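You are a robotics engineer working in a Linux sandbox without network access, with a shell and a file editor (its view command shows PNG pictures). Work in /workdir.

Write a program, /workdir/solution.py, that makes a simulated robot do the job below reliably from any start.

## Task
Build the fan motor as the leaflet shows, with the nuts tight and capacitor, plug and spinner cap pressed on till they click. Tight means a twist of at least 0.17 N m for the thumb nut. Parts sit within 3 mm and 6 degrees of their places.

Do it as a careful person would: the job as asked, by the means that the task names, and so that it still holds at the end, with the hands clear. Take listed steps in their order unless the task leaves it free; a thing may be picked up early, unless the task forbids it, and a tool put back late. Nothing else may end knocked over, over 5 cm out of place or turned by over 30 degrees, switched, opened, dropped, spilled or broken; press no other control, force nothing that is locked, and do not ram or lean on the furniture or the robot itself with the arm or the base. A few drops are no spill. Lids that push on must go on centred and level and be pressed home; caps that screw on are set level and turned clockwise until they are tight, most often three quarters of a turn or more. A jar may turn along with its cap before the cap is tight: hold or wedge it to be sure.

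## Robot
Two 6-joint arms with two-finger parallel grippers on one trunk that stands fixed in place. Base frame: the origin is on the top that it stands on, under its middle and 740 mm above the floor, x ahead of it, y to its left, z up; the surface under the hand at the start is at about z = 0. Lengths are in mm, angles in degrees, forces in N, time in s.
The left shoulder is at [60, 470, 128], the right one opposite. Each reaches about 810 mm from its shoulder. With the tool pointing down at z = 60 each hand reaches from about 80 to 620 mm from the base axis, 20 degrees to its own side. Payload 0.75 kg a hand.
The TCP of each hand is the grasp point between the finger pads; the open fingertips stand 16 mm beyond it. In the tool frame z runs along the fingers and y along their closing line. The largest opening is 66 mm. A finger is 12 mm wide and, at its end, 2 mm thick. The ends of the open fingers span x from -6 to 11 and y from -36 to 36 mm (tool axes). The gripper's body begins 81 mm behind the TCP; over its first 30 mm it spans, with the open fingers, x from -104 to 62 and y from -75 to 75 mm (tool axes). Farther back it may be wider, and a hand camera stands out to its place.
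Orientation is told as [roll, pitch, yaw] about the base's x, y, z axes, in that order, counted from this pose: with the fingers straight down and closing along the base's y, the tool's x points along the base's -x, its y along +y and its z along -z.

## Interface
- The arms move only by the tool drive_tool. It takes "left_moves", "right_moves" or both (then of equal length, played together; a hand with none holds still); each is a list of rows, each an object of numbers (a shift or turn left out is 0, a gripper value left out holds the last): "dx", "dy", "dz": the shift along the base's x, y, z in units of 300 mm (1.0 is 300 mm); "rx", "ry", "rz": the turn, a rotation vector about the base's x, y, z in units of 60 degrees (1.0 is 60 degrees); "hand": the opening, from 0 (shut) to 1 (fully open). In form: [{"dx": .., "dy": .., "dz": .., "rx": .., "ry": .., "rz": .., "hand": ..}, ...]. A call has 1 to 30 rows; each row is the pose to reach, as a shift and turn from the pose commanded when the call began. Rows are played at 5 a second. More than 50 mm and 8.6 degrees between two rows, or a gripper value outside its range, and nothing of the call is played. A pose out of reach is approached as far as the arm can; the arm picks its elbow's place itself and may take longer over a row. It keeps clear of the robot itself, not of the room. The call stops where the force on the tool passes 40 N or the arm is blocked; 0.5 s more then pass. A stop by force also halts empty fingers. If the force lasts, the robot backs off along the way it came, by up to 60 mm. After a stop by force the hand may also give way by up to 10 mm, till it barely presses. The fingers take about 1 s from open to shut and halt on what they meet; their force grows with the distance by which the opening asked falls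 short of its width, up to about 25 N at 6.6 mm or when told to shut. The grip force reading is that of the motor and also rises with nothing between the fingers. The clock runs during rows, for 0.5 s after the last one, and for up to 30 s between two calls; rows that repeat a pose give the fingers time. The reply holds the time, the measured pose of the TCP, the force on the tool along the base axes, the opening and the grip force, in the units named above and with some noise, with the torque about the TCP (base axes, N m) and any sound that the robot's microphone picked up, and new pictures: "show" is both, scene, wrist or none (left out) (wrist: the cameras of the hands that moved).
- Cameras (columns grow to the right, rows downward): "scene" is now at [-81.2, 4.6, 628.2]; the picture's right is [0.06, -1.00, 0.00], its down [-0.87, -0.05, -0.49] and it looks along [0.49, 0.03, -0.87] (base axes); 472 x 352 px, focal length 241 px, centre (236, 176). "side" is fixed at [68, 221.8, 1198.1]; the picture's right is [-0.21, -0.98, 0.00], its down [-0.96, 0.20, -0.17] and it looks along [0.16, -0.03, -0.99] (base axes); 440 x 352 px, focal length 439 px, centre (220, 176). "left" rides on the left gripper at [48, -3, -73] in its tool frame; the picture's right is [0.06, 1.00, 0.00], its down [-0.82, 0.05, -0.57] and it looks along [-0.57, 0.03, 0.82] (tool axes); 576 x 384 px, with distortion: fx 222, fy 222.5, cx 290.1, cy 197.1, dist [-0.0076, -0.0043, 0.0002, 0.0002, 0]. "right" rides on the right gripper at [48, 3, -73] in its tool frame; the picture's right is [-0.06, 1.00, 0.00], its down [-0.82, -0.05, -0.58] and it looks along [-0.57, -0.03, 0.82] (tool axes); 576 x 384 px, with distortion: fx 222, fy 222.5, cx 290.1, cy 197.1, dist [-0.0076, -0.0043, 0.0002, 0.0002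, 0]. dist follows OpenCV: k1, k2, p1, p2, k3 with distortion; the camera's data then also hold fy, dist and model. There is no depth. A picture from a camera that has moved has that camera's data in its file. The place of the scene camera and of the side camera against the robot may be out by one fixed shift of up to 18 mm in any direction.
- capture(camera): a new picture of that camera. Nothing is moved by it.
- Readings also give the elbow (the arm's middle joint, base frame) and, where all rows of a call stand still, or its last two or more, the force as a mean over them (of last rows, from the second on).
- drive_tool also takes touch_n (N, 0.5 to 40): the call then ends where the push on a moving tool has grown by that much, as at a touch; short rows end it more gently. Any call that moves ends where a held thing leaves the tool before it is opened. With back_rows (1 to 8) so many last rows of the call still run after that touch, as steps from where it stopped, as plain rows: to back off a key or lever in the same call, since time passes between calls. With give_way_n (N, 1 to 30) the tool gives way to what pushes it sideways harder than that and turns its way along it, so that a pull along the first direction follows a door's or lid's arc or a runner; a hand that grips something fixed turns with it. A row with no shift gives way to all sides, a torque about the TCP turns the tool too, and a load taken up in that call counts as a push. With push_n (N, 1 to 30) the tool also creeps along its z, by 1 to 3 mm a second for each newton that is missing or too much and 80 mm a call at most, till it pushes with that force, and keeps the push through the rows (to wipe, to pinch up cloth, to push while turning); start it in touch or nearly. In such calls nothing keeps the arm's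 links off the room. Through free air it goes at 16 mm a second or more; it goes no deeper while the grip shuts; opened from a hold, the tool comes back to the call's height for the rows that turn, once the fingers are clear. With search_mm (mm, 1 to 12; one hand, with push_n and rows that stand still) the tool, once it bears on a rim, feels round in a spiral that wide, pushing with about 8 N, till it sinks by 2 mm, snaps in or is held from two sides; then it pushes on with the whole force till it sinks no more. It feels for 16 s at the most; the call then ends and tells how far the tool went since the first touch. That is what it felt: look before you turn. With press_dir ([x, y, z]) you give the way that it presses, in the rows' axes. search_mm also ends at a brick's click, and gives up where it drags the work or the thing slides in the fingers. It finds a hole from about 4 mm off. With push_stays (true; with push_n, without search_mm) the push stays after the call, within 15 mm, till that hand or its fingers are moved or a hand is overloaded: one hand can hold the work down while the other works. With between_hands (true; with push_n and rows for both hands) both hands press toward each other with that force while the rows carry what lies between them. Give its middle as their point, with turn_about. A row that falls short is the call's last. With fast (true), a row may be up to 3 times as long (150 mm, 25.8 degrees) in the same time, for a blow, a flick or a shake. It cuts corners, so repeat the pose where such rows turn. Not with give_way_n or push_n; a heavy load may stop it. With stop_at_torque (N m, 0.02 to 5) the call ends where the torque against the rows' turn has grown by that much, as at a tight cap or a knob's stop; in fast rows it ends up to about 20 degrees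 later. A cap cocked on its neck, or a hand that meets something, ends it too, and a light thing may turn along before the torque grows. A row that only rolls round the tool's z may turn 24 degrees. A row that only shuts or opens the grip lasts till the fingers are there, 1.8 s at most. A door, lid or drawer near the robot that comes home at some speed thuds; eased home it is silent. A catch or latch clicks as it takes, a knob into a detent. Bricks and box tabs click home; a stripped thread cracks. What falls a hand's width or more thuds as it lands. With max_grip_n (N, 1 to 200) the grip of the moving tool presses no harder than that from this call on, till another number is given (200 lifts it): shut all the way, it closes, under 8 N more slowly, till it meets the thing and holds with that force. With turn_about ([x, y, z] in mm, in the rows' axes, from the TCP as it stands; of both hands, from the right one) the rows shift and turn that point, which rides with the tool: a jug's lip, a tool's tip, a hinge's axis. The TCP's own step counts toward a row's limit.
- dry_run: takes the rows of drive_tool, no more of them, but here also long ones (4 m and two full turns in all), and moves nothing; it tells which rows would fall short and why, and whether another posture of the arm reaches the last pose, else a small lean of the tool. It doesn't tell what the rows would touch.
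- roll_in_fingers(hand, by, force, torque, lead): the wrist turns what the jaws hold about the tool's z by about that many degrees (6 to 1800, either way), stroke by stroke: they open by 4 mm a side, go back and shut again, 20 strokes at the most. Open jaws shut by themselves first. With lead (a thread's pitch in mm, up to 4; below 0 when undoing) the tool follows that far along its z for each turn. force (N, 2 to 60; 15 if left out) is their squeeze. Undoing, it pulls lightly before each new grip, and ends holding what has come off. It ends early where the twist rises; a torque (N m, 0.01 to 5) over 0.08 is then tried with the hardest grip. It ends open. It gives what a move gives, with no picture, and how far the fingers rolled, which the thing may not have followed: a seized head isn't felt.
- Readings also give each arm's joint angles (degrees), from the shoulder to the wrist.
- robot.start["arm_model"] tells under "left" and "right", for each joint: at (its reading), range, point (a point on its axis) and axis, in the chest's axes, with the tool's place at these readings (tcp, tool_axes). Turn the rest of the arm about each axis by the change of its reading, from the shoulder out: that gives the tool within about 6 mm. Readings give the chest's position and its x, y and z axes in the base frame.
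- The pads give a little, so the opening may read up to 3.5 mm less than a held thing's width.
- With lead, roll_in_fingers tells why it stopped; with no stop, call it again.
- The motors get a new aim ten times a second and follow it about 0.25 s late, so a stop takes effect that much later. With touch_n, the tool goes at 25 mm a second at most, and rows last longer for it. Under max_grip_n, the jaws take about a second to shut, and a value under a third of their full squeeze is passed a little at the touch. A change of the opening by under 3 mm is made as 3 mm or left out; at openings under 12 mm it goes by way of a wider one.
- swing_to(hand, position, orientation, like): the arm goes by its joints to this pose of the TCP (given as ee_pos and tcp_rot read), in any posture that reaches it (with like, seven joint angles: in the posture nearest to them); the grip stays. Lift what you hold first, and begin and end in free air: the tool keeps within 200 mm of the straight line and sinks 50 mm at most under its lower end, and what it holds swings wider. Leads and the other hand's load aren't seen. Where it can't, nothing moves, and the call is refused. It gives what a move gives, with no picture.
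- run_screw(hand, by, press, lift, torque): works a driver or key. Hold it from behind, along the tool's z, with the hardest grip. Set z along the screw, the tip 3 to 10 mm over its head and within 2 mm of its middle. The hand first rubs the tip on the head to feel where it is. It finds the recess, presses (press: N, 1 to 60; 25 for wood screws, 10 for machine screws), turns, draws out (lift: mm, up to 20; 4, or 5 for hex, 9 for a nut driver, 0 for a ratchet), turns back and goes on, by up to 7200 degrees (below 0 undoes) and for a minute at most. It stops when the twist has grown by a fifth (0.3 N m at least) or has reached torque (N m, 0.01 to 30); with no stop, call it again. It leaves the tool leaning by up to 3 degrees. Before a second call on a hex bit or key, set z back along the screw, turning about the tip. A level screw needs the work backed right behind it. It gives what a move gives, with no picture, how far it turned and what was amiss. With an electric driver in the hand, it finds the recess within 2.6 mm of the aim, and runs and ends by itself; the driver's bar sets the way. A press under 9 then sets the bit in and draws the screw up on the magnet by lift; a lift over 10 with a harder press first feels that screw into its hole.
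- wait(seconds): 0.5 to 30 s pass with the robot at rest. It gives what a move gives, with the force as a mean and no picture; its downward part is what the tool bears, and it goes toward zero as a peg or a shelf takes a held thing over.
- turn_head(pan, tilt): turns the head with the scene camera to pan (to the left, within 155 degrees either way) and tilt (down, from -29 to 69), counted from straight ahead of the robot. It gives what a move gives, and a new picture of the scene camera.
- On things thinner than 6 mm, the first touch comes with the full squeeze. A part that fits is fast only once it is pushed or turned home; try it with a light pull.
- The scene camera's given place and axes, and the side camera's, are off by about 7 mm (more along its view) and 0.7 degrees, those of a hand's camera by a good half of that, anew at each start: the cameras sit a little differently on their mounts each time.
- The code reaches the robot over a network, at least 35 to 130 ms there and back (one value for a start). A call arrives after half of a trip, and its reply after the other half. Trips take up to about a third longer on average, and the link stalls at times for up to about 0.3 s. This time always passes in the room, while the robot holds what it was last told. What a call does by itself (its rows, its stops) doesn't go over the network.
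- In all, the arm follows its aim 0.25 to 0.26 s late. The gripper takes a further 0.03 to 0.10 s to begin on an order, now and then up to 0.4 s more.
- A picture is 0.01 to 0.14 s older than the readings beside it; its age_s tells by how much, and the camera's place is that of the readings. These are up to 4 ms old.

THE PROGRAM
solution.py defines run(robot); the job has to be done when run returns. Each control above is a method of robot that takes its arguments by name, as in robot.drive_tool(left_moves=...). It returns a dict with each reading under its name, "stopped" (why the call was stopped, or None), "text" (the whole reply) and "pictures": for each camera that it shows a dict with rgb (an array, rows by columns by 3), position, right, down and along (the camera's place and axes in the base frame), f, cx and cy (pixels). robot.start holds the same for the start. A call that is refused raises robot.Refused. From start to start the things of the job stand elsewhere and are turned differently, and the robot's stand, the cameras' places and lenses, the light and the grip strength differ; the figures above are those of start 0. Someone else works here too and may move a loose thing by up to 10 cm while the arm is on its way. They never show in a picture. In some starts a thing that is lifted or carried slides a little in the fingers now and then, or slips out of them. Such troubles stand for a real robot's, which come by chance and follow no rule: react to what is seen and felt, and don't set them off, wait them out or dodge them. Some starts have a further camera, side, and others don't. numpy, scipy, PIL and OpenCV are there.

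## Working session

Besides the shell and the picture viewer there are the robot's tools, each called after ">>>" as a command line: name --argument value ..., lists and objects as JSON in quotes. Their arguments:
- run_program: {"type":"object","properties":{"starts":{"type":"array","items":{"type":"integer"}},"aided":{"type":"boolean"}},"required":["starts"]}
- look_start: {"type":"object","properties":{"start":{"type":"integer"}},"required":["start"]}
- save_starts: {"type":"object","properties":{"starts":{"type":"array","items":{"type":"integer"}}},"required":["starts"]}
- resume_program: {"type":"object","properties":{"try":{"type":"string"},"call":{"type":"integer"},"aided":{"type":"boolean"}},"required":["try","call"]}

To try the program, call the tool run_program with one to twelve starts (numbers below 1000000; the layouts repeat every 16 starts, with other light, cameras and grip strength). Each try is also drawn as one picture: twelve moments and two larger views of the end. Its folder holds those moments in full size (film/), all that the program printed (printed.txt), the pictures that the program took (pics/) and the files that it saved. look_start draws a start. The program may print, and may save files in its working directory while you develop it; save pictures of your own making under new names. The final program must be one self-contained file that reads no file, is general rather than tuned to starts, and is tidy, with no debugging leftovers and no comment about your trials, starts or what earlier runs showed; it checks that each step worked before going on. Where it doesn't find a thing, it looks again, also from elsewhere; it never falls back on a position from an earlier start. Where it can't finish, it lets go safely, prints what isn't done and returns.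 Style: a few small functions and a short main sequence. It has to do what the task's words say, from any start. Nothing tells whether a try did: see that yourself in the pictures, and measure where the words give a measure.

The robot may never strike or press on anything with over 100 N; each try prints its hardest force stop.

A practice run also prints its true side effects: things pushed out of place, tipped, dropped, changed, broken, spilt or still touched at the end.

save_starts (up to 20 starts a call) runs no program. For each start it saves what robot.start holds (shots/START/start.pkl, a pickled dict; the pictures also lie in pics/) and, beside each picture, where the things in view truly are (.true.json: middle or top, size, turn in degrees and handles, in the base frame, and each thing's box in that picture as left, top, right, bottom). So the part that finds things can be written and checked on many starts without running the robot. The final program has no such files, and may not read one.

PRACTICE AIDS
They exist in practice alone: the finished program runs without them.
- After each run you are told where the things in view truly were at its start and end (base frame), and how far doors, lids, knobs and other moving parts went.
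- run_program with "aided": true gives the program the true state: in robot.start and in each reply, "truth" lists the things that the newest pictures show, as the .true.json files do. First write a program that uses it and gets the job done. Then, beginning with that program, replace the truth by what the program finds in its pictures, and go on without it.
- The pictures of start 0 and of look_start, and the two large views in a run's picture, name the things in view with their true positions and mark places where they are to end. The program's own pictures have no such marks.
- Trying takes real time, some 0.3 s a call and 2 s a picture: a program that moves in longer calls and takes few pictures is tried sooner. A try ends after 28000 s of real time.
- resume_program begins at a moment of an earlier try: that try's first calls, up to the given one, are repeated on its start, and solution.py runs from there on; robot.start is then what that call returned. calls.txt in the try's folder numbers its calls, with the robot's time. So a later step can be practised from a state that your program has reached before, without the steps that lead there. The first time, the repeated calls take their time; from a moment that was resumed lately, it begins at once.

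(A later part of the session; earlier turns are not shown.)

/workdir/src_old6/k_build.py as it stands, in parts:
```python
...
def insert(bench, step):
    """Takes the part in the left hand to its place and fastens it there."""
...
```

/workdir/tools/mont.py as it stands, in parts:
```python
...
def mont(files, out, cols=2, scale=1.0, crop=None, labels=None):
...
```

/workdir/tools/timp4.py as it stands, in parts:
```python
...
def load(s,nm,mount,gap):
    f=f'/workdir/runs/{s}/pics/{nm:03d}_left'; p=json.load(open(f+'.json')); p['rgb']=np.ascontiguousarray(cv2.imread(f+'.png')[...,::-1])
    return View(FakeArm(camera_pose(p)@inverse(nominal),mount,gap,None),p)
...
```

View /workdir/view/m.png

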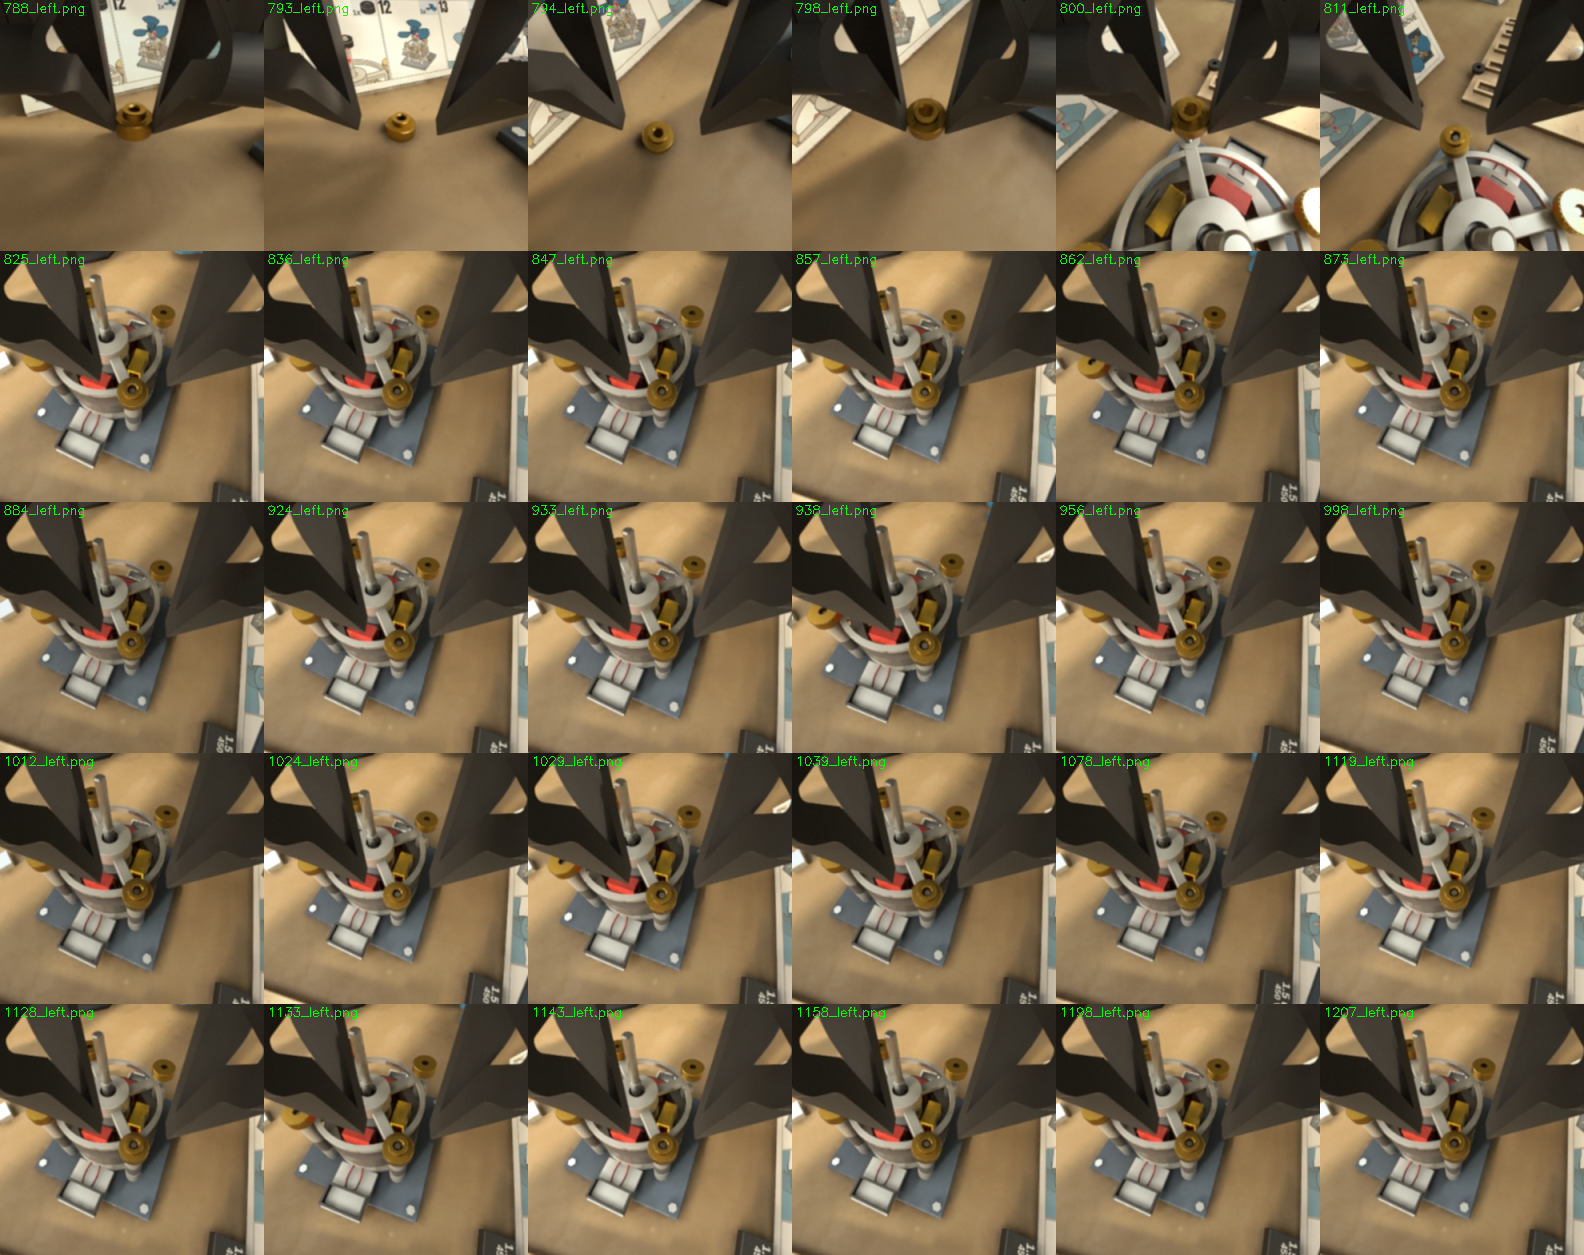

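View /workdir/view/m2.png

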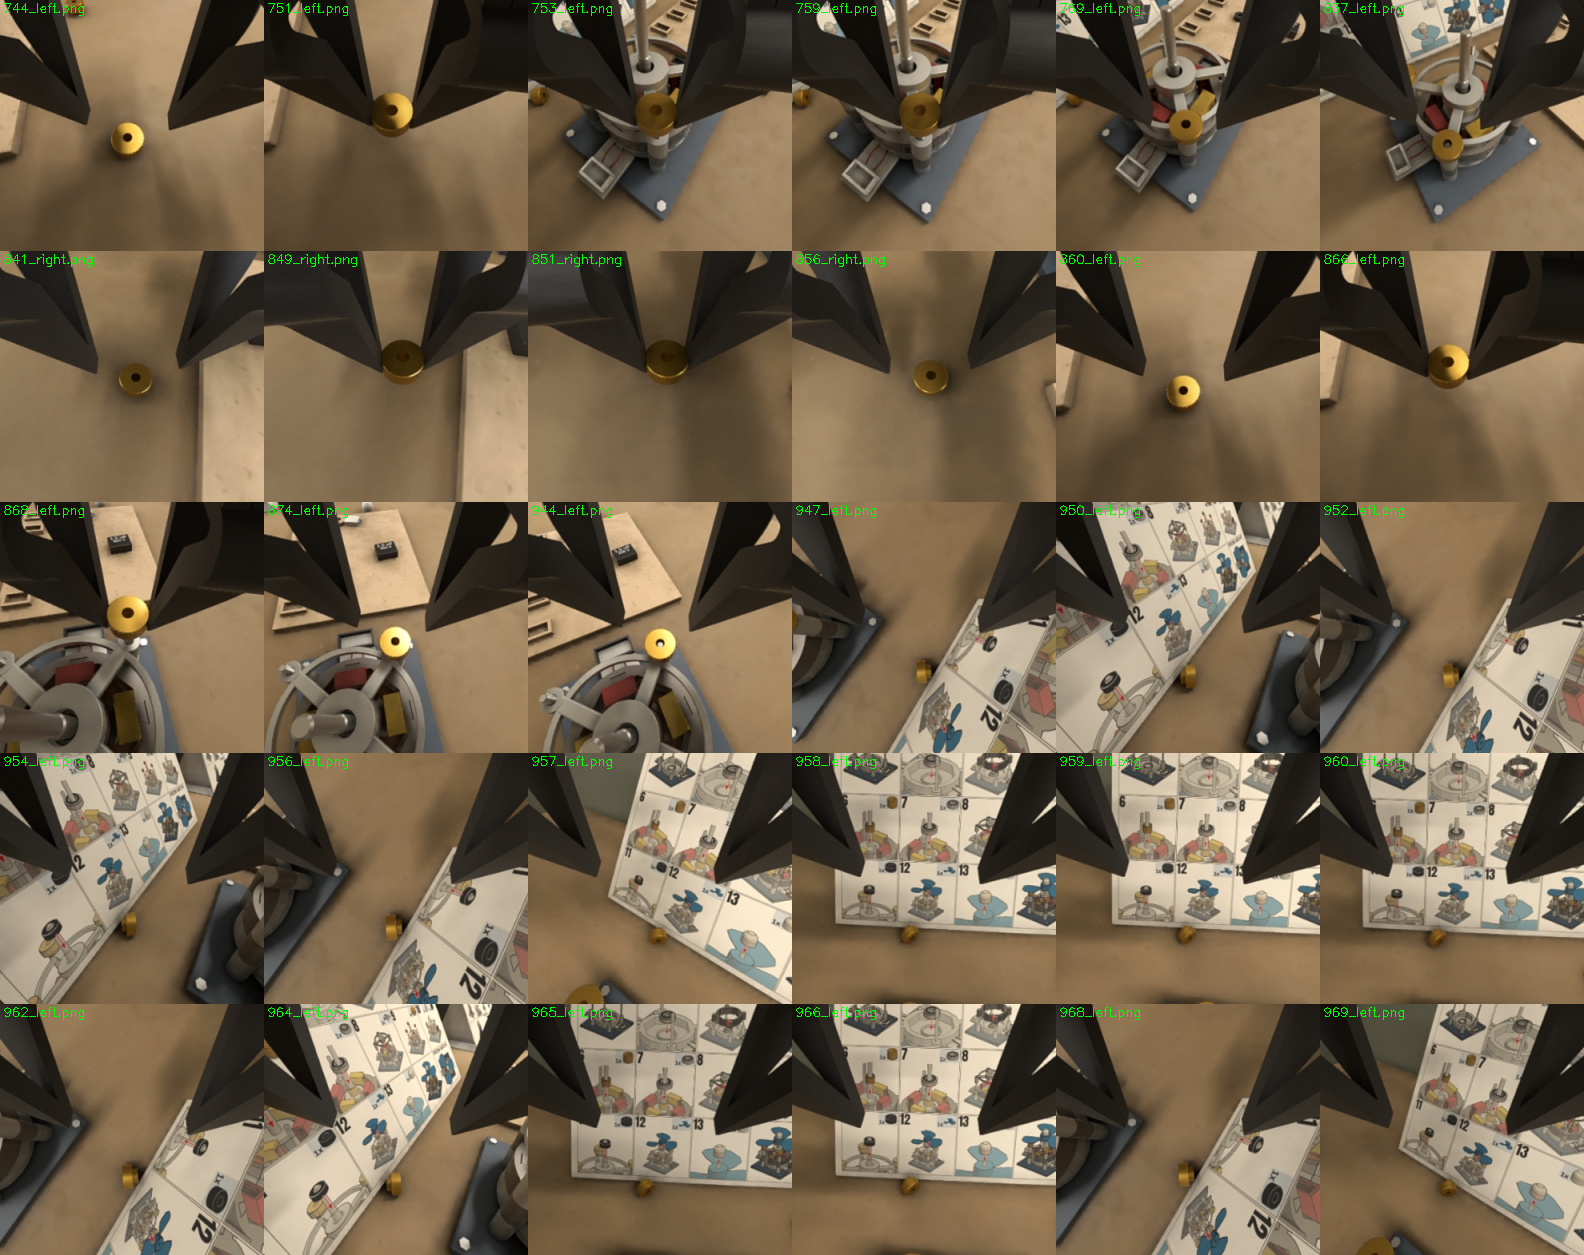

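```bash
cd /workdir; python3 - <<'E'
import sys,glob,os,json; sys.path.insert(0,'tools')
from mont import mont
import cv2
fs=[f'runs/026_start140/pics/{n}_left.png' for n in (730,732,739,764,765,766,778,780)]+[f'runs/026_start158/pics/{n}_left.png' for n in (582,585,595,597,604,606,613,631)]
mont([cv2.imread(f)[::-1,::-1] for f in fs],'view/m.png',4,1.5,(160,120,420,340),[f[-22:] for f in fs])
for f in fs: print(f[-22:],json.load(open(f[:-4]+'.json'))['position'])
E
sed -n '690,722p' runs/026_start140/calls.txt | awk '{printf "%s:%s ", $1, $2}'; echo; sed -n '560,600p' runs/026_start158/calls.txt | awk '{printf "%s:%s ", $1, $2}'; echo; grep -h "PECK thumb\|SEEN thumb" runs/024_start*/dev.txt | cut -c1-170 | head -50
```

```text
t140/pics/730_left.png [158.3, 46.8, 127.5]
t140/pics/732_left.png [336.5, 125.0, 213.4]
t140/pics/739_left.png [335.9, 125.7, 229.9]
t140/pics/764_left.png [372.6, 37.9, 228.0]
t140/pics/765_left.png [359.0, 43.2, 270.3]
t140/pics/766_left.png [279.9, 38.3, 253.6]
t140/pics/778_left.png [458.4, 90.5, 210.9]
t140/pics/780_left.png [389.4, 130.9, 106.2]
t158/pics/582_left.png [492.7, 369.7, 151.8]
t158/pics/585_left.png [365.1, 116.8, 271.8]
t158/pics/595_left.png [367.5, 119.2, 218.8]
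t158/pics/597_left.png [176.6, 150.2, 123.6]
t158/pics/604_left.png [183.1, 147.6, 128.0]
t158/pics/606_left.png [419.9, 163.7, 217.8]
t158/pics/613_left.png [422.9, 161.5, 229.6]
t158/pics/631_left.png [434.4, 75.0, 230.1]
690:1639.9 691:1641.1 692:1642.0 693:1645.6 694:1646.6 695:1647.5 696:1648.5 697:1649.9 698:1650.6 699:1654.0 700:1655.2 701:1656.1 702:1659.7 703:1660.6 704:1661.8 705:1663.0 706:1664.7 707:1668.1 708:1672.7 709:1679.0 710:1684.0 711:1685.0 712:1688.4 713:1692.9 714:1697.9 715:1703.2 716:1710.2 717:1713.2 718:1717.0 719:1722.6 720:1729.6 721:1730.5 722:1731.5 
560:1367.9 561:1370.9 562:1371.7 563:1373.8 564:1374.8 565:1375.7 566:1376.8 567:1378.0 568:1378.7 569:1382.1 570:1383.2 571:1384.2 572:1387.8 573:1388.7 574:1389.9 575:1391.2 576:1393.0 577:1396.8 578:1401.1 579:1407.2 580:1409.0 581:1413.2 582:1418.9 583:1422.8 584:1429.5 585:1431.5 586:1432.4 587:1434.7 588:1435.6 589:1436.7 590:1437.6 591:1439.0 592:1440.8 593:1446.5 594:1448.3 595:1449.3 596:1450.7 597:1451.6 598:1452.6 599:1454.6 600:1455.8 
[367 1013s]  PECK thumb nut (0, 0) height 5.2 IN
[369 1016s]  SEEN thumb nut released at 5.1 [0.89 0.85 0.85] [ 0.52 -0.38  5.26  0.14  0.37 -0.92] OFF 
[421 1116s]  SEEN thumb nut released at 0.0 [0.96] [ 0.05 -0.45 -0.31  0.52  0.18  0.63] sits 
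[450 1197s]  PECK thumb nut (0, 0) height 4.2 IN
[452 1201s]  SEEN thumb nut released at 4.6 [0.85 0.82 0.81] [-0.39 -0.47  5.24  0.12 -0.52 -0.32] OFF 
[508 1316s]  SEEN thumb nut released at 0.0 [0.95] [-0.18 -0.23  0.47 -0.04 -0.1  -0.06] sits 
[539 1398s]  PECK thumb nut (0, 0) height 6.9 IN
[541 1401s]  SEEN thumb nut released at 7.3 [1.07 1.03 1.03] [ 0.05  0.9   4.81 -0.94  0.26  0.08] OFF 
[601 1509s]  SEEN thumb nut released at 0.0 [0.96] [ 0.25  0.65 -0.97 -0.68  0.25 -0.34] sits 
[637 1604s]  PECK thumb nut (0, 0) height 3.5 IN
[639 1608s]  SEEN thumb nut released at 4.2 [0.94 0.9  0.9 ] [ 0.14  0.57  4.9  -0.3   0.42 -0.34] OFF 
[717 1747s]  SEEN thumb nut released at 0.0 [0.94] [ 0.31  0.4  -0.26 -0.21  0.21 -0.65] sits 
[429 1155s]  PECK thumb nut (0, 0) height 9.0 blocked -1.8
[436 1164s]  PECK thumb nut (-1.1, 0) height 9.5 blocked -1.3
[445 1175s]  PECK thumb nut (1.1, 0) height 4.9 IN
[447 1178s]  SEEN thumb nut released at 5.1 [0.79 0.76 0.77] [-0.44 -0.38  6.18  0.26 -0.49 -0.42] OFF 
[507 1283s]  SEEN thumb nut released at 0.0 [0.69] [ 0.08 -0.3   0.72  0.27  0.3  -0.01] sits 
[520 1311s]  PECK thumb nut (0, 0) height 5.1 IN
[522 1314s]  SEEN thumb nut released at 5.6 [1.13 1.05 1.03] [-0.52 -0.58  5.33  0.53 -0.85 -0.85] OFF 
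[586 1432s]  SEEN thumb nut released at 0.0 [0.99] [-0.12 -0.57 -0.1   0.38 -0.25 -0.66] sits 
[621 1521s]  PECK thumb nut (0, 0) height 4.8 IN
[623 1525s]  SEEN thumb nut released at 5.5 [1.04 0.99 1.  ] [-0.42 -0.22  6.1   0.05 -0.01  1.96] OFF 
[689 1648s]  SEEN thumb nut released at 0.0 [0.99] [ 0.13  0.13  0.12 -0.24  0.28 -0.98] sits 
[720 1733s]  PECK thumb nut (0, 0) height 9.0 blocked -1.8
[727 1742s]  PECK thumb nut (-1.1, 0) height 9.4 blocked -1.4
[731 1748s]  PECK thumb nut (1.1, 0) height 10.4 blocked -0.4
[738 1757s]  PECK thumb nut (-0.5, 0.8) height 5.8 IN
[740 1760s]  SEEN thumb nut released at 6.4 [0.98 0.95 0.94] [ 0.3   0.58  6.56 -0.27  0.22 -0.28] OFF 
[804 1872s]  SEEN thumb nut released at 0.0 [0.99] [ 0.23  0.56  0.14 -0.36  0.24 -0.77] sits 
[417 1122s]  PECK thumb nut (0, 0) height 10.1 blocked -0.7
[422 1129s]  PECK thumb nut (-1.1, 0) height 6.0 IN
[424 1132s]  SEEN thumb nut released at 5.9 [1.   0.96 0.96] [ 0.33 -0.73  5.48  0.96  0.42  0.33] OFF 
[480 1236s]  SEEN thumb nut released at 0.0 [1.01] [ 0.19 -0.55 -0.65  0.47  0.31 -1.66] sits 
[512 1323s]  PECK thumb nut (0, 0) height 5.6 IN
[514 1327s]  SEEN thumb nut released at 5.9 [1.   0.97 0.95] [-0.57 -0.56  5.21  0.29 -0.62 -0.37] OFF 
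[571 1439s]  SEEN thumb nut released at 0.0 [0.98] [-0.03 -0.41  0.77 -0.07  0.01 -0.31] sits 
[606 1531s]  PECK thumb nut (0, 0) height 9.0 blocked -1.8
[611 1537s]  PECK thumb nut (-1.1, 0) height 5.2 IN
[613 1540s]  SEEN thumb nut released at 6.0 [1.04 1.01 1.  ] [-0.08  0.71  4.29 -0.89  0.08  1.59] OFF 
[669 1641s]  SEEN thumb nut released at 0.0 [1.08] [-0.    0.61 -1.83 -0.63 -0.08  0.73] sits 
[703 1730s]  PECK thumb nut (0, 0) height 9.3 blocked -1.5
[710 1739s]  PECK thumb nut (-1.1, 0) height 4.9 IN
[712 1742s]  SEEN thumb nut released at 5.7 [0.95 0.92 0.94] [-0.56  0.59  4.49 -0.11  0.09  0.53] OFF 
[779 1856s]  SEEN thumb nut released at 0.0 [0.91] [ 0.    0.58 -0.66 -0.19  0.07  0.27] sits 
[450 1167s]  PECK thumb nut (0, 0) height 5.7 IN
[452 1170s]  SEEN thumb nut released at 5.9 [1.05 0.98 0.99] [-0.42 -0.29  5.94  0.08  0.42 -0.49] OFF 
[519 1284s]  SEEN thumb nut released at 0.0 [1.03] [-0.09 -0.45 -0.03  0.27  0.1  -0.81] sits 
[552 1366s]  PECK thumb nut (0, 0) height 6.0 IN
[554 1369s]  SEEN thumb nut released at 5.8 [1.02 0.95 0.98] [ 0.16 -0.5   4.93  0.53 -0.1   0.08] OFF 
[617 1478s]  SEEN thumb nut released at 0.0 [1.02] [ 0.01 -0.13 -0.25 -0.22 -0.12 -0.56] sits 
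```

View /workdir/view/m.png

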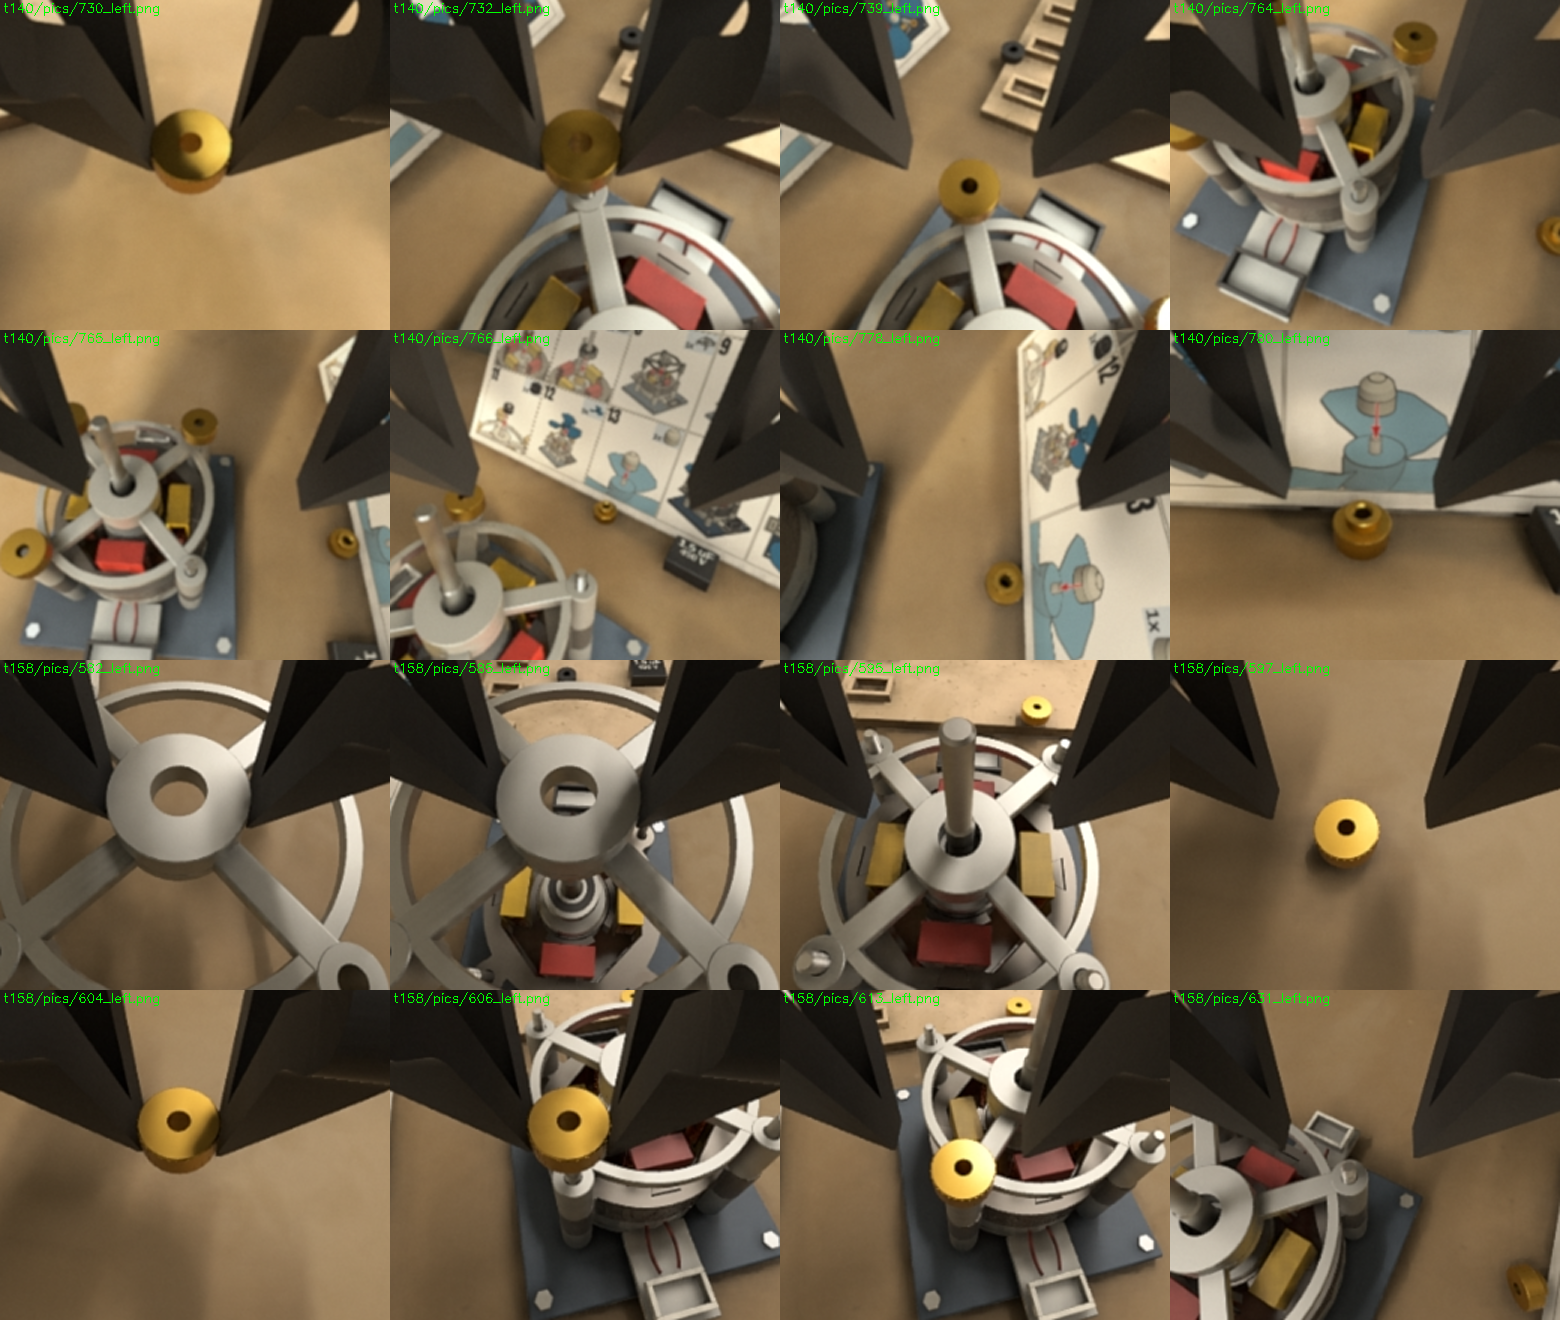

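```bash
cd /workdir; ls src; cat src/l_finish.py
```

```text
a_geom.py
b_solid.py
c_models.py
d_arm.py
e_view.py
f_find.py
g_calibrate.py
h_plan.py
i_bench.py
j_handle.py
k_build.py
l_finish.py


# ---------------------------------------------------------------- making a part sit

def fingertips_at(tool, spot, middle=PADS[0]):
    """A tool pose, shifted so that its fingertips come to a spot."""
    return shift(*spot - apply(tool, np.array([middle, 0, TIP]))) @ tool


def tamp(arm, part, place, hold, width):
    """Pushes a part down with the fingertips, above where they held it. Gives its height over its place as felt."""
    top = np.r_[apply(hold, PADS)[:2], part.kind.corners[:, 2].max()]
    above = fingertips_at(arm.tool, apply(part.at, top + 5 * Z))
    home = shift(z=apply(place, top)[2] - apply(part.at, top + 5 * Z)[2]) @ above
    arm.grip(2 if part.kind in (ROTOR, CAP) else max(width - 7, 12.5 * (part.kind is SPACER)))
    if not arm.feel(above):
        arm.trim(above, PADS, 0.6)
    press(arm, shift(z=-10) @ home, (22, 30) if part.kind in CLICKING else (6, 6))
    log('  TAMPED %.1f' % (arm.tool - home)[2, 3])
    return (arm.tool - home)[2, 3]


def square_up(bench, place):
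    """Closes the fingers on a bearing that lies on the rim of its seat, across their last grip, to centre it."""
    arm = bench.left
    tools = np.array([fingertips_at(place @ quarter @ FINGERS_DOWN, apply(place, 6 * Z)) for quarter in QUARTERS])
    goal = tools[np.argmin(costs(arm, tools, 40, bench.relief()).clip(0, 50) + 60 * np.abs(tools[:, :, 1] @ arm.tool[:, 1]).round())]
    goal = drift(bench, bench.look(arm, goal @ shift(z=-APPROACH), opening=40)) @ goal
    if not arm.feel(goal):
        arm.trim(goal, PADS, 0.35)
        arm.grip(27)
    log('  SQUARED', difference(inverse(goal) @ arm.tool, np.eye(4)) * DEG, 'gap %.1f' % arm.gap)


def round_nut(arm, place, height):
    """The tool's pose, turned as it is, with the fingertips beside a nut and so far above its foot."""
    return fingertips_at(onto(arm.tool[:3, 2], -place[:3, 2]) @ arm.tool, apply(place, height * Z), 0.5)


def take_nut(arm, place, angle, height, opening):
    """Takes a new hold on a nut, with the wrist at an angle. The hand rolls high, where it clears the rotor's shaft."""
    arm.grip(33)
    arm.trim(round_nut(arm, place, 10), PADS, 2.5)
    arm.roll(angle)
    arm.trim(round_nut(arm, place, height), PADS, 0.8)
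    arm.grip(opening)
    log('   gripped', (arm.tool - round_nut(arm, place, height))[:3, 3], 'gap %.1f force %.1f' % (arm.gap, arm.reply['left_finger_force']), arm.reply['left_wrist_torque'], arm.reply['left_ft_force'])


def tighten(arm, place):
    """Twists a nut with a deep, hard grip across the way to the shaft; tells whether it came tight."""
    x, y = (inverse(place) @ arm.tool)[:2, 0]
    take_nut(arm, place, (arm.joints[5] - np.degrees(np.arctan2(y, x)) + 160) % 180 - 90, 6, 0)
    tight = arm.roll(arm.joints[5] - 45, 10, stop_at_torque=0.19) and 'torque' in arm.reply['stopped']
    log('  ROLLED slow', apply(inverse(place) @ arm.tool, [0.5, 0, TIP]), 'roll %.1f gap %.1f' % (arm.joints[5], arm.gap), arm.reply['left_wrist_torque'], arm.reply['left_ft_force'], arm.reply.get('heard'), off_truth(apply(place, NUT.middle)))
    if tight:
        arm.roll(arm.joints[5] - 16, 10, stop_at_torque=0.27)
        log('  ROLLED more', apply(inverse(place) @ arm.tool, [0.5, 0, TIP]), 'roll %.1f gap %.1f' % (arm.joints[5], arm.gap), arm.reply['left_wrist_torque'], arm.reply['left_ft_force'], arm.reply.get('heard'), off_truth(apply(place, NUT.middle)))
    return tight


def screw_on(arm, place):
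    """Runs a nut down its stud in long strokes of the wrist with a light grip; tells whether it came tight."""
    arm.grip(33)
    arm.roll(160)
    if arm.feel(round_nut(arm, place, 10)):
        return False
    for _ in range(10):
        take_nut(arm, place, 160, 10, 18.7)
        if arm.gap < 19.6:
            break
        down = arm.roll(-160, stop_at_torque=0.08)
        log('  ROLLED fast', apply(inverse(place) @ arm.tool, [0.5, 0, TIP]), 'roll %.1f gap %.1f' % (arm.joints[5], arm.gap), arm.reply['left_wrist_torque'], arm.reply['left_ft_force'], arm.reply.get('heard'), off_truth(apply(place, NUT.middle)))
        if down and (tighten(arm, place) or tighten(arm, place)):
            return True
    return False


def misfit(part, place):
    """How far a part is from its place: mm to the side, mm in height, and degrees of tilt. It can hardly be too low."""
    x, y, z = (inverse(place) @ part.at)[:3, 3]
    return np.array([np.hypot(x, y), max(z, -z / 2), angle_between(part.at[:3, 2], place[:3, 2])])


def sits(part, place):
    return part.quality > 0.4 and all(misfit(part, place) < (2, 2.5, 4.5))


def inspect(bench, step, view, height):
    """A step's part as a view shows it, at its place or hung up above it, and how that view has the motor moved.
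    A part that is threaded on the shaft or a stud can only be off in height."""
    moved, place, threaded = drift(bench, view), place_of(bench, step), step.place[2, 3] > 70
    others, place = beside(bench, Part(step.kind, place), view, moved), moved @ place
    seated = stiffness((0.4, 0.4, 3), (0.7, 0.7, 5)) if threaded or step.kind is ROTOR else stiffness((2, 2, 0.3), 4)
    parts = [track(step.kind, view, place, seated, others, 1.5, 4)]
    if not sits(parts[0], place) or height > 3:
        for z in (height, *step.rims):
            parts.append(track(step.kind, view, place @ shift(z=z), seated if threaded else stiffness((2, 2, 1.5), 5), others))
    part = max(parts, key=lambda part: part.quality + 0.05 * (part is parts[0]))
    log(' SEEN', step.kind.name, 'released at %.1f' % height, np.array([p.quality for p in parts]), difference(inverse(place) @ part.at, np.eye(4)) * DEG, 'sits' if sits(part, place) else 'OFF', off_truth(part.middle))
    dump(view, [(step.kind, part.at)], 'built', others)
    return part, moved


def finish(bench, step, hold, width):
    """Lets go of a part that is at its place, and works on it till it is seen to sit there and is fast if it has
    to be, or is heard or felt to, where that is surer. A part that won't is left as a loose one."""
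    arm, kind, place = bench.left, step.kind, place_of(bench, step)
    opening = roomy(arm, place @ hold, width + np.array([5, 9, 14]), bench.relief())
    height = (inverse(place) @ arm.tool @ inverse(hold))[2, 3]
    felt, fast = False, kind not in (NUT, *CLICKING)
    for tries in range(4, -1, -1):
        part, moved = inspect(bench, step, let_go(arm, opening), height)
        kept = Part(kind, inverse(moved) @ part.at, part.quality)
        if felt or (arm.clicked and kind in CLICKING) or (fast and sits(kept, place)):
            bench.built.append(kept if sits(kept, place) else Part(kind, place))
            if kind in CLICKING and not arm.clicked:
                print(f'The {kind.name} is pressed home, but no click was heard.')
            return
        if not tries or part.quality < 0.4 or (height < -5 and kind is not ROTOR) or any(misfit(kept, place) > (5, 100, 14)):
            break
        with contextlib.suppress(Mishap):
            if kind is NUT:
                fast, height = screw_on(arm, moved @ place), 0
            elif step is STEPS[0]:
                square_up(bench, place)
            else:
                height = tamp(arm, part, moved @ place, hold, width)
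                felt, fast = kind is ROTOR and abs(height) < 3, kind not in CLICKING or (height < 2 and tries < 3)
    if kept.quality > LIKELY:
        bench.loose.append(kept)
    raise Mishap(f'the {kind.name} does not sit fast in its place', None if kept in bench.loose else Part(kind, place))


def resume(bench, step, part):
    """Goes on with a part that is found at its place already, with the fingers round it as if they had put it there."""
    arm, grips, place = bench.left, GRIPS[step.kind], place_of(bench, step)
    holds = step.kind.alike[:, None] @ grips.holds
    table = costs(arm, place @ holds, grips.widths + 7, bench.relief(but=[part])) + np.where(grips.leans <= step.lean, grips.leans, 99)
    best = np.unravel_index(table.argmin(), table.shape)
    goal = shift(*part.at[:3, 3] - place[:3, 3]) @ place @ holds[best]
    bench.go(arm, goal @ shift(z=-APPROACH), opening=grips.widths[best[1]] + 7)
    arm.feel(goal)
    bench.loose.remove(part)
    finish(bench, step, holds[best], grips.widths[best[1]])


def build(bench, step):
    arm, place = bench.left, place_of(bench, step)
    arm.clicked = False
    for part in bench.loose:
        part.at = max(part.at @ part.kind.alike, key=lambda at: at[2, 2].round())
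        if part.kind is step.kind and all(misfit(part, place) < (2, step.slack, 4.5)):
            return resume(bench, step, part)
    fetch(bench, step.kind, place, step.lean)
    part, width, arm.clicked = arm.load, arm.gap + 2, False
    try:
        lower(bench, step)
    except Mishap as mishap:
        log('  mishap', mishap)
        if arm.load or not mishap.lost.overlaps(Part(part.kind, place)):
            raise
    finish(bench, step, inverse(part.at), width)


# ---------------------------------------------------------------- the job

def prepare(bench, number):
    """Before a step, moves away the parts that the motor would be in the way of by the time they are needed."""
    base = bench.fixed[BASE]
    for part in [part for part in bench.loose if np.linalg.norm((part.middle - base[:3, 3])[:2]) < 170 and part.kind.radius < 40]:
        needed = max(n for n, step in enumerate(STEPS) if step.kind is part.kind)
        now = bench.relief(but=[part])
        later = Relief([(step.kind, base @ step.place) for step in STEPS[number:needed]], now.heights)
        if awkwardness(bench, part, later) > awkwardness(bench, part, now) + 3.5:
            move_away(bench, part)


def empty_hands(bench):
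    for arm in bench.arms:
        if arm.load:
            put_down(bench, arm)


def persist(bench, job, *arguments, tries=9):
    """Does a job. After a mishap it empties the hands, looks for what went missing and begins again."""
    mishap = None
    for _ in range(tries):
        try:
            if mishap and mishap.lost:
                bench.search(mishap.lost)
            empty_hands(bench)
            return job(bench, *arguments)
        except Mishap as latest:
            log('MISHAP', latest, latest.lost and latest.lost.middle)
            print(f'Mishap: {latest}.')
            mishap = latest
    raise Unfinished(str(mishap))


def clear_away(bench):
    bench.go(bench.working, PARKED[bench.working.side])


def assemble(bench):
    persist(bench, Bench.take_inventory)
    for number, step in enumerate(STEPS):
        log('STEP', number, step.kind.name, 'cpu %.0f' % _time.process_time(), checkpoint(bench, f's{number}') or '')
        if number == 0 or step.kind is IMPELLER:
            with contextlib.suppress(Unfinished):
                persist(bench, prepare, number, tries=3)
        persist(bench, build, step)


def run(robot):
    bench = Bench(robot, [step.kind for step in STEPS])
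    try:
        assemble(bench)
        print('The motor is built.')
    except Unfinished as reason:
        print(f'Stopped, as {reason}. Not fitted:', ', '.join(step.kind.name for step in STEPS[len(bench.built):]))
    with contextlib.suppress(Unfinished):
        persist(bench, clear_away)
```

```bash
cd /workdir; ls -dt */ | head -20; ls -dt tries/* 2>/dev/null | head -14; grep -n "def refit" -A60 src/*.py | head -130
```

```text
view/
runs/
src_old15/
tools/
exp/
src_old14/
src_old13/
src_old12/
src_old11/
src/
src_old10/
src_old9/
src_old8/
src_old7/
src_old6/
src_old5/
shots/
src_old4/
src_old3/
src_old2/
src/j_handle.py:43:def refit(bench, part, view):
src/j_handle.py-44-    """Updates a loose part from a close view; a part that doesn't show there is lost. A box may have toppled."""
src/j_handle.py-45-    def tracked(at):
src/j_handle.py-46-        rested = ground.settle(part.kind, at, 2 * part.leans)
src/j_handle.py-47-        prior = stiffness((3, 3, mm), (degrees, degrees, 6), lever=at[:3, :3] @ part.kind.middle)
src/j_handle.py-48-        return track(part.kind, view, rested if abs((rested - at)[2, 3]) < 3.5 else at, prior, known)
src/j_handle.py-49-
src/j_handle.py-50-    ground, known, (mm, degrees) = bench.ground(), bench.near(part.middle, but=[part]), (1, 3) if part.leans else (0.5, 0.5)
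src/j_handle.py-51-    seen, *twins = [tracked(part.at @ twin) for twin in [np.eye(4), *part.kind.twins]]
src/j_handle.py-52-    if part.kind in BOXES:
src/j_handle.py-53-        twins += [other for other in recognise([part.kind], [view], part.middle * [1, 1, 0], ground, known)[:1]
src/j_handle.py-54-                  if not other.leans and other.overlaps(seen) and abs(other.at[:3, 2] @ seen.at[:3, 2]) < 0.7]
src/j_handle.py-55-    log('   refit', part.kind.name, 'q %.2f' % seen.quality, np.array([twin.quality for twin in twins]), difference(seen.at, part.at) * DEG)
src/j_handle.py-56-    dump(view, [(part.kind, seen.at)], 'refit')
src/j_handle.py-57-    twin = max(twins, key=lambda twin: twin.quality, default=seen)
src/j_handle.py-58-    if twin.quality > max(seen.quality + 0.12, SURE):
src/j_handle.py-59-        part.at = twin.at
src/j_handle.py-60-        raise Mishap(f'the {part.kind.name} lies another way round')
src/j_handle.py-61-    if seen.quality < max(twin.quality - 0.12, 0.2 if np.linalg.norm(seen.middle - part.middle) < 4 else 0.42):
src/j_handle.py-62-        bench.loose.remove(part)
src/j_handle.py-63-        raise Mishap(f'the {part.kind.name} is no longer where it was', part)
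src/j_handle.py-64-    part.at = seen.at
src/j_handle.py-65-
src/j_handle.py-66-
src/j_handle.py-67-def check_hold(bench, arm, view):
src/j_handle.py-68-    """Measures how the part lies in the fingers, where it may have swung or slid: a little or, failing that, far.
src/j_handle.py-69-    The rotor, when it is seen along its shaft, shows too little of its depth and must be tried at many angles.
src/j_handle.py-70-    The impeller may also have turned on its round hub."""
src/j_handle.py-71-    load, endwise = arm.load, arm.load.kind is ROTOR and arm.gap < 15
src/j_handle.py-72-    expected, slides = view.tool @ load.at, (0, -3.5, 3.5, -7, 7)
src/j_handle.py-73-    spins = range(-12, 13, 3) if load.kind is IMPELLER else (0,)
src/j_handle.py-74-    prior = stiffness((1.5, 0.4, 0.1 if endwise else 1), (3, 5, 1.5), view.tool, apply(view.tool, PADS) - expected[:3, 3])
src/j_handle.py-75-    foot = apply(expected, load.kind.hull)[:, 2].min()
src/j_handle.py-76-    others = view.hand[:2] + [(kind, at) for kind, at in bench.near(expected[:3, 3]) if apply(at, kind.hull)[:, 2].max() > foot]
src/j_handle.py-77-    stages = (((np.arange(-12, 13, 1.5), (0,)), ((0, -6, 6), (6, -6, -12, -20))) if endwise else
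src/j_handle.py-78-              (((0, -10, 10), slides), ((-22, 22, -36, 36), slides)))
src/j_handle.py-79-    fits = []
src/j_handle.py-80-    for odds, stage in zip((1, 0.85), stages):
src/j_handle.py-81-        for degrees, slide, spin in itertools.product(*stage, spins):
src/j_handle.py-82-            fitted = fit(load.kind, [view], view.tool @ swung(degrees, slide) @ load.at @ turn(Z, spin), prior, others, masked=False)
src/j_handle.py-83-            fits.append((odds * fitted.share * np.sqrt(fitted.length) * (1 - min(0.2, degrees ** 2 / 700 + abs(slide) / 20)), fitted))
src/j_handle.py-84-        best = max(fits, key=lambda pair: pair[0])[1]
src/j_handle.py-85-        if best.share > (0.22 if load.kind is CAPACITOR else 0.3):
src/j_handle.py-86-            break
src/j_handle.py-87-    log('   hold', load.kind.name, 'gap %.1f len %.0f' % (arm.gap, best.length), np.array([best.share]), difference(inverse(view.tool) @ best.at, load.at) * DEG, off_truth(apply(best.at, load.kind.middle)))
src/j_handle.py-88-    dump(view, [(load.kind, best.at)], 'hold', others)
src/j_handle.py-89-    if best.share > 0.2:
src/j_handle.py-90-        load.at = inverse(view.tool) @ best.at
src/j_handle.py-91-
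src/j_handle.py-92-
src/j_handle.py-93-def pick(bench, arm, part, hold, width):
src/j_handle.py-94-    """Takes a loose part, with the tool at a pose given in the part's axes, and lifts it."""
src/j_handle.py-95-    opening = roomy(arm, part.at @ hold, width + SPARE_OPENINGS, bench.relief(but=[part]))
src/j_handle.py-96-    for _ in range(3):
src/j_handle.py-97-        before = part.middle
src/j_handle.py-98-        refit(bench, part, bench.look(arm, part.at @ hold @ shift(z=-APPROACH), opening=opening))
src/j_handle.py-99-        if np.linalg.norm(part.middle - before) < 4:
src/j_handle.py-100-            break
src/j_handle.py-101-    goal = part.at @ hold
src/j_handle.py-102-    if not arm.feel(goal):
src/j_handle.py-103-        arm.trim(goal, PADS, 0.9)
```

```bash
cd /workdir; ls -dt runs/* | head -14; for s in 140 158; do d=$(ls -dt runs/*$s* | head -1); echo $d; ls $d | head; done
```

```text
runs/026_start159
runs/026_start140
runs/026_start135
runs/026_start128
runs/026_start134
runs/026_start146
runs/026_start145
runs/026_start133
runs/026_start137
runs/026_start139
runs/026_start141
runs/026_start158
runs/025_start142
runs/025_start122
runs/026_start140
calls.txt
film
film.png
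pics
printed.txt
solution.py
runs/026_start158
calls.txt
film
film.png
pics
printed.txt
solution.py
```

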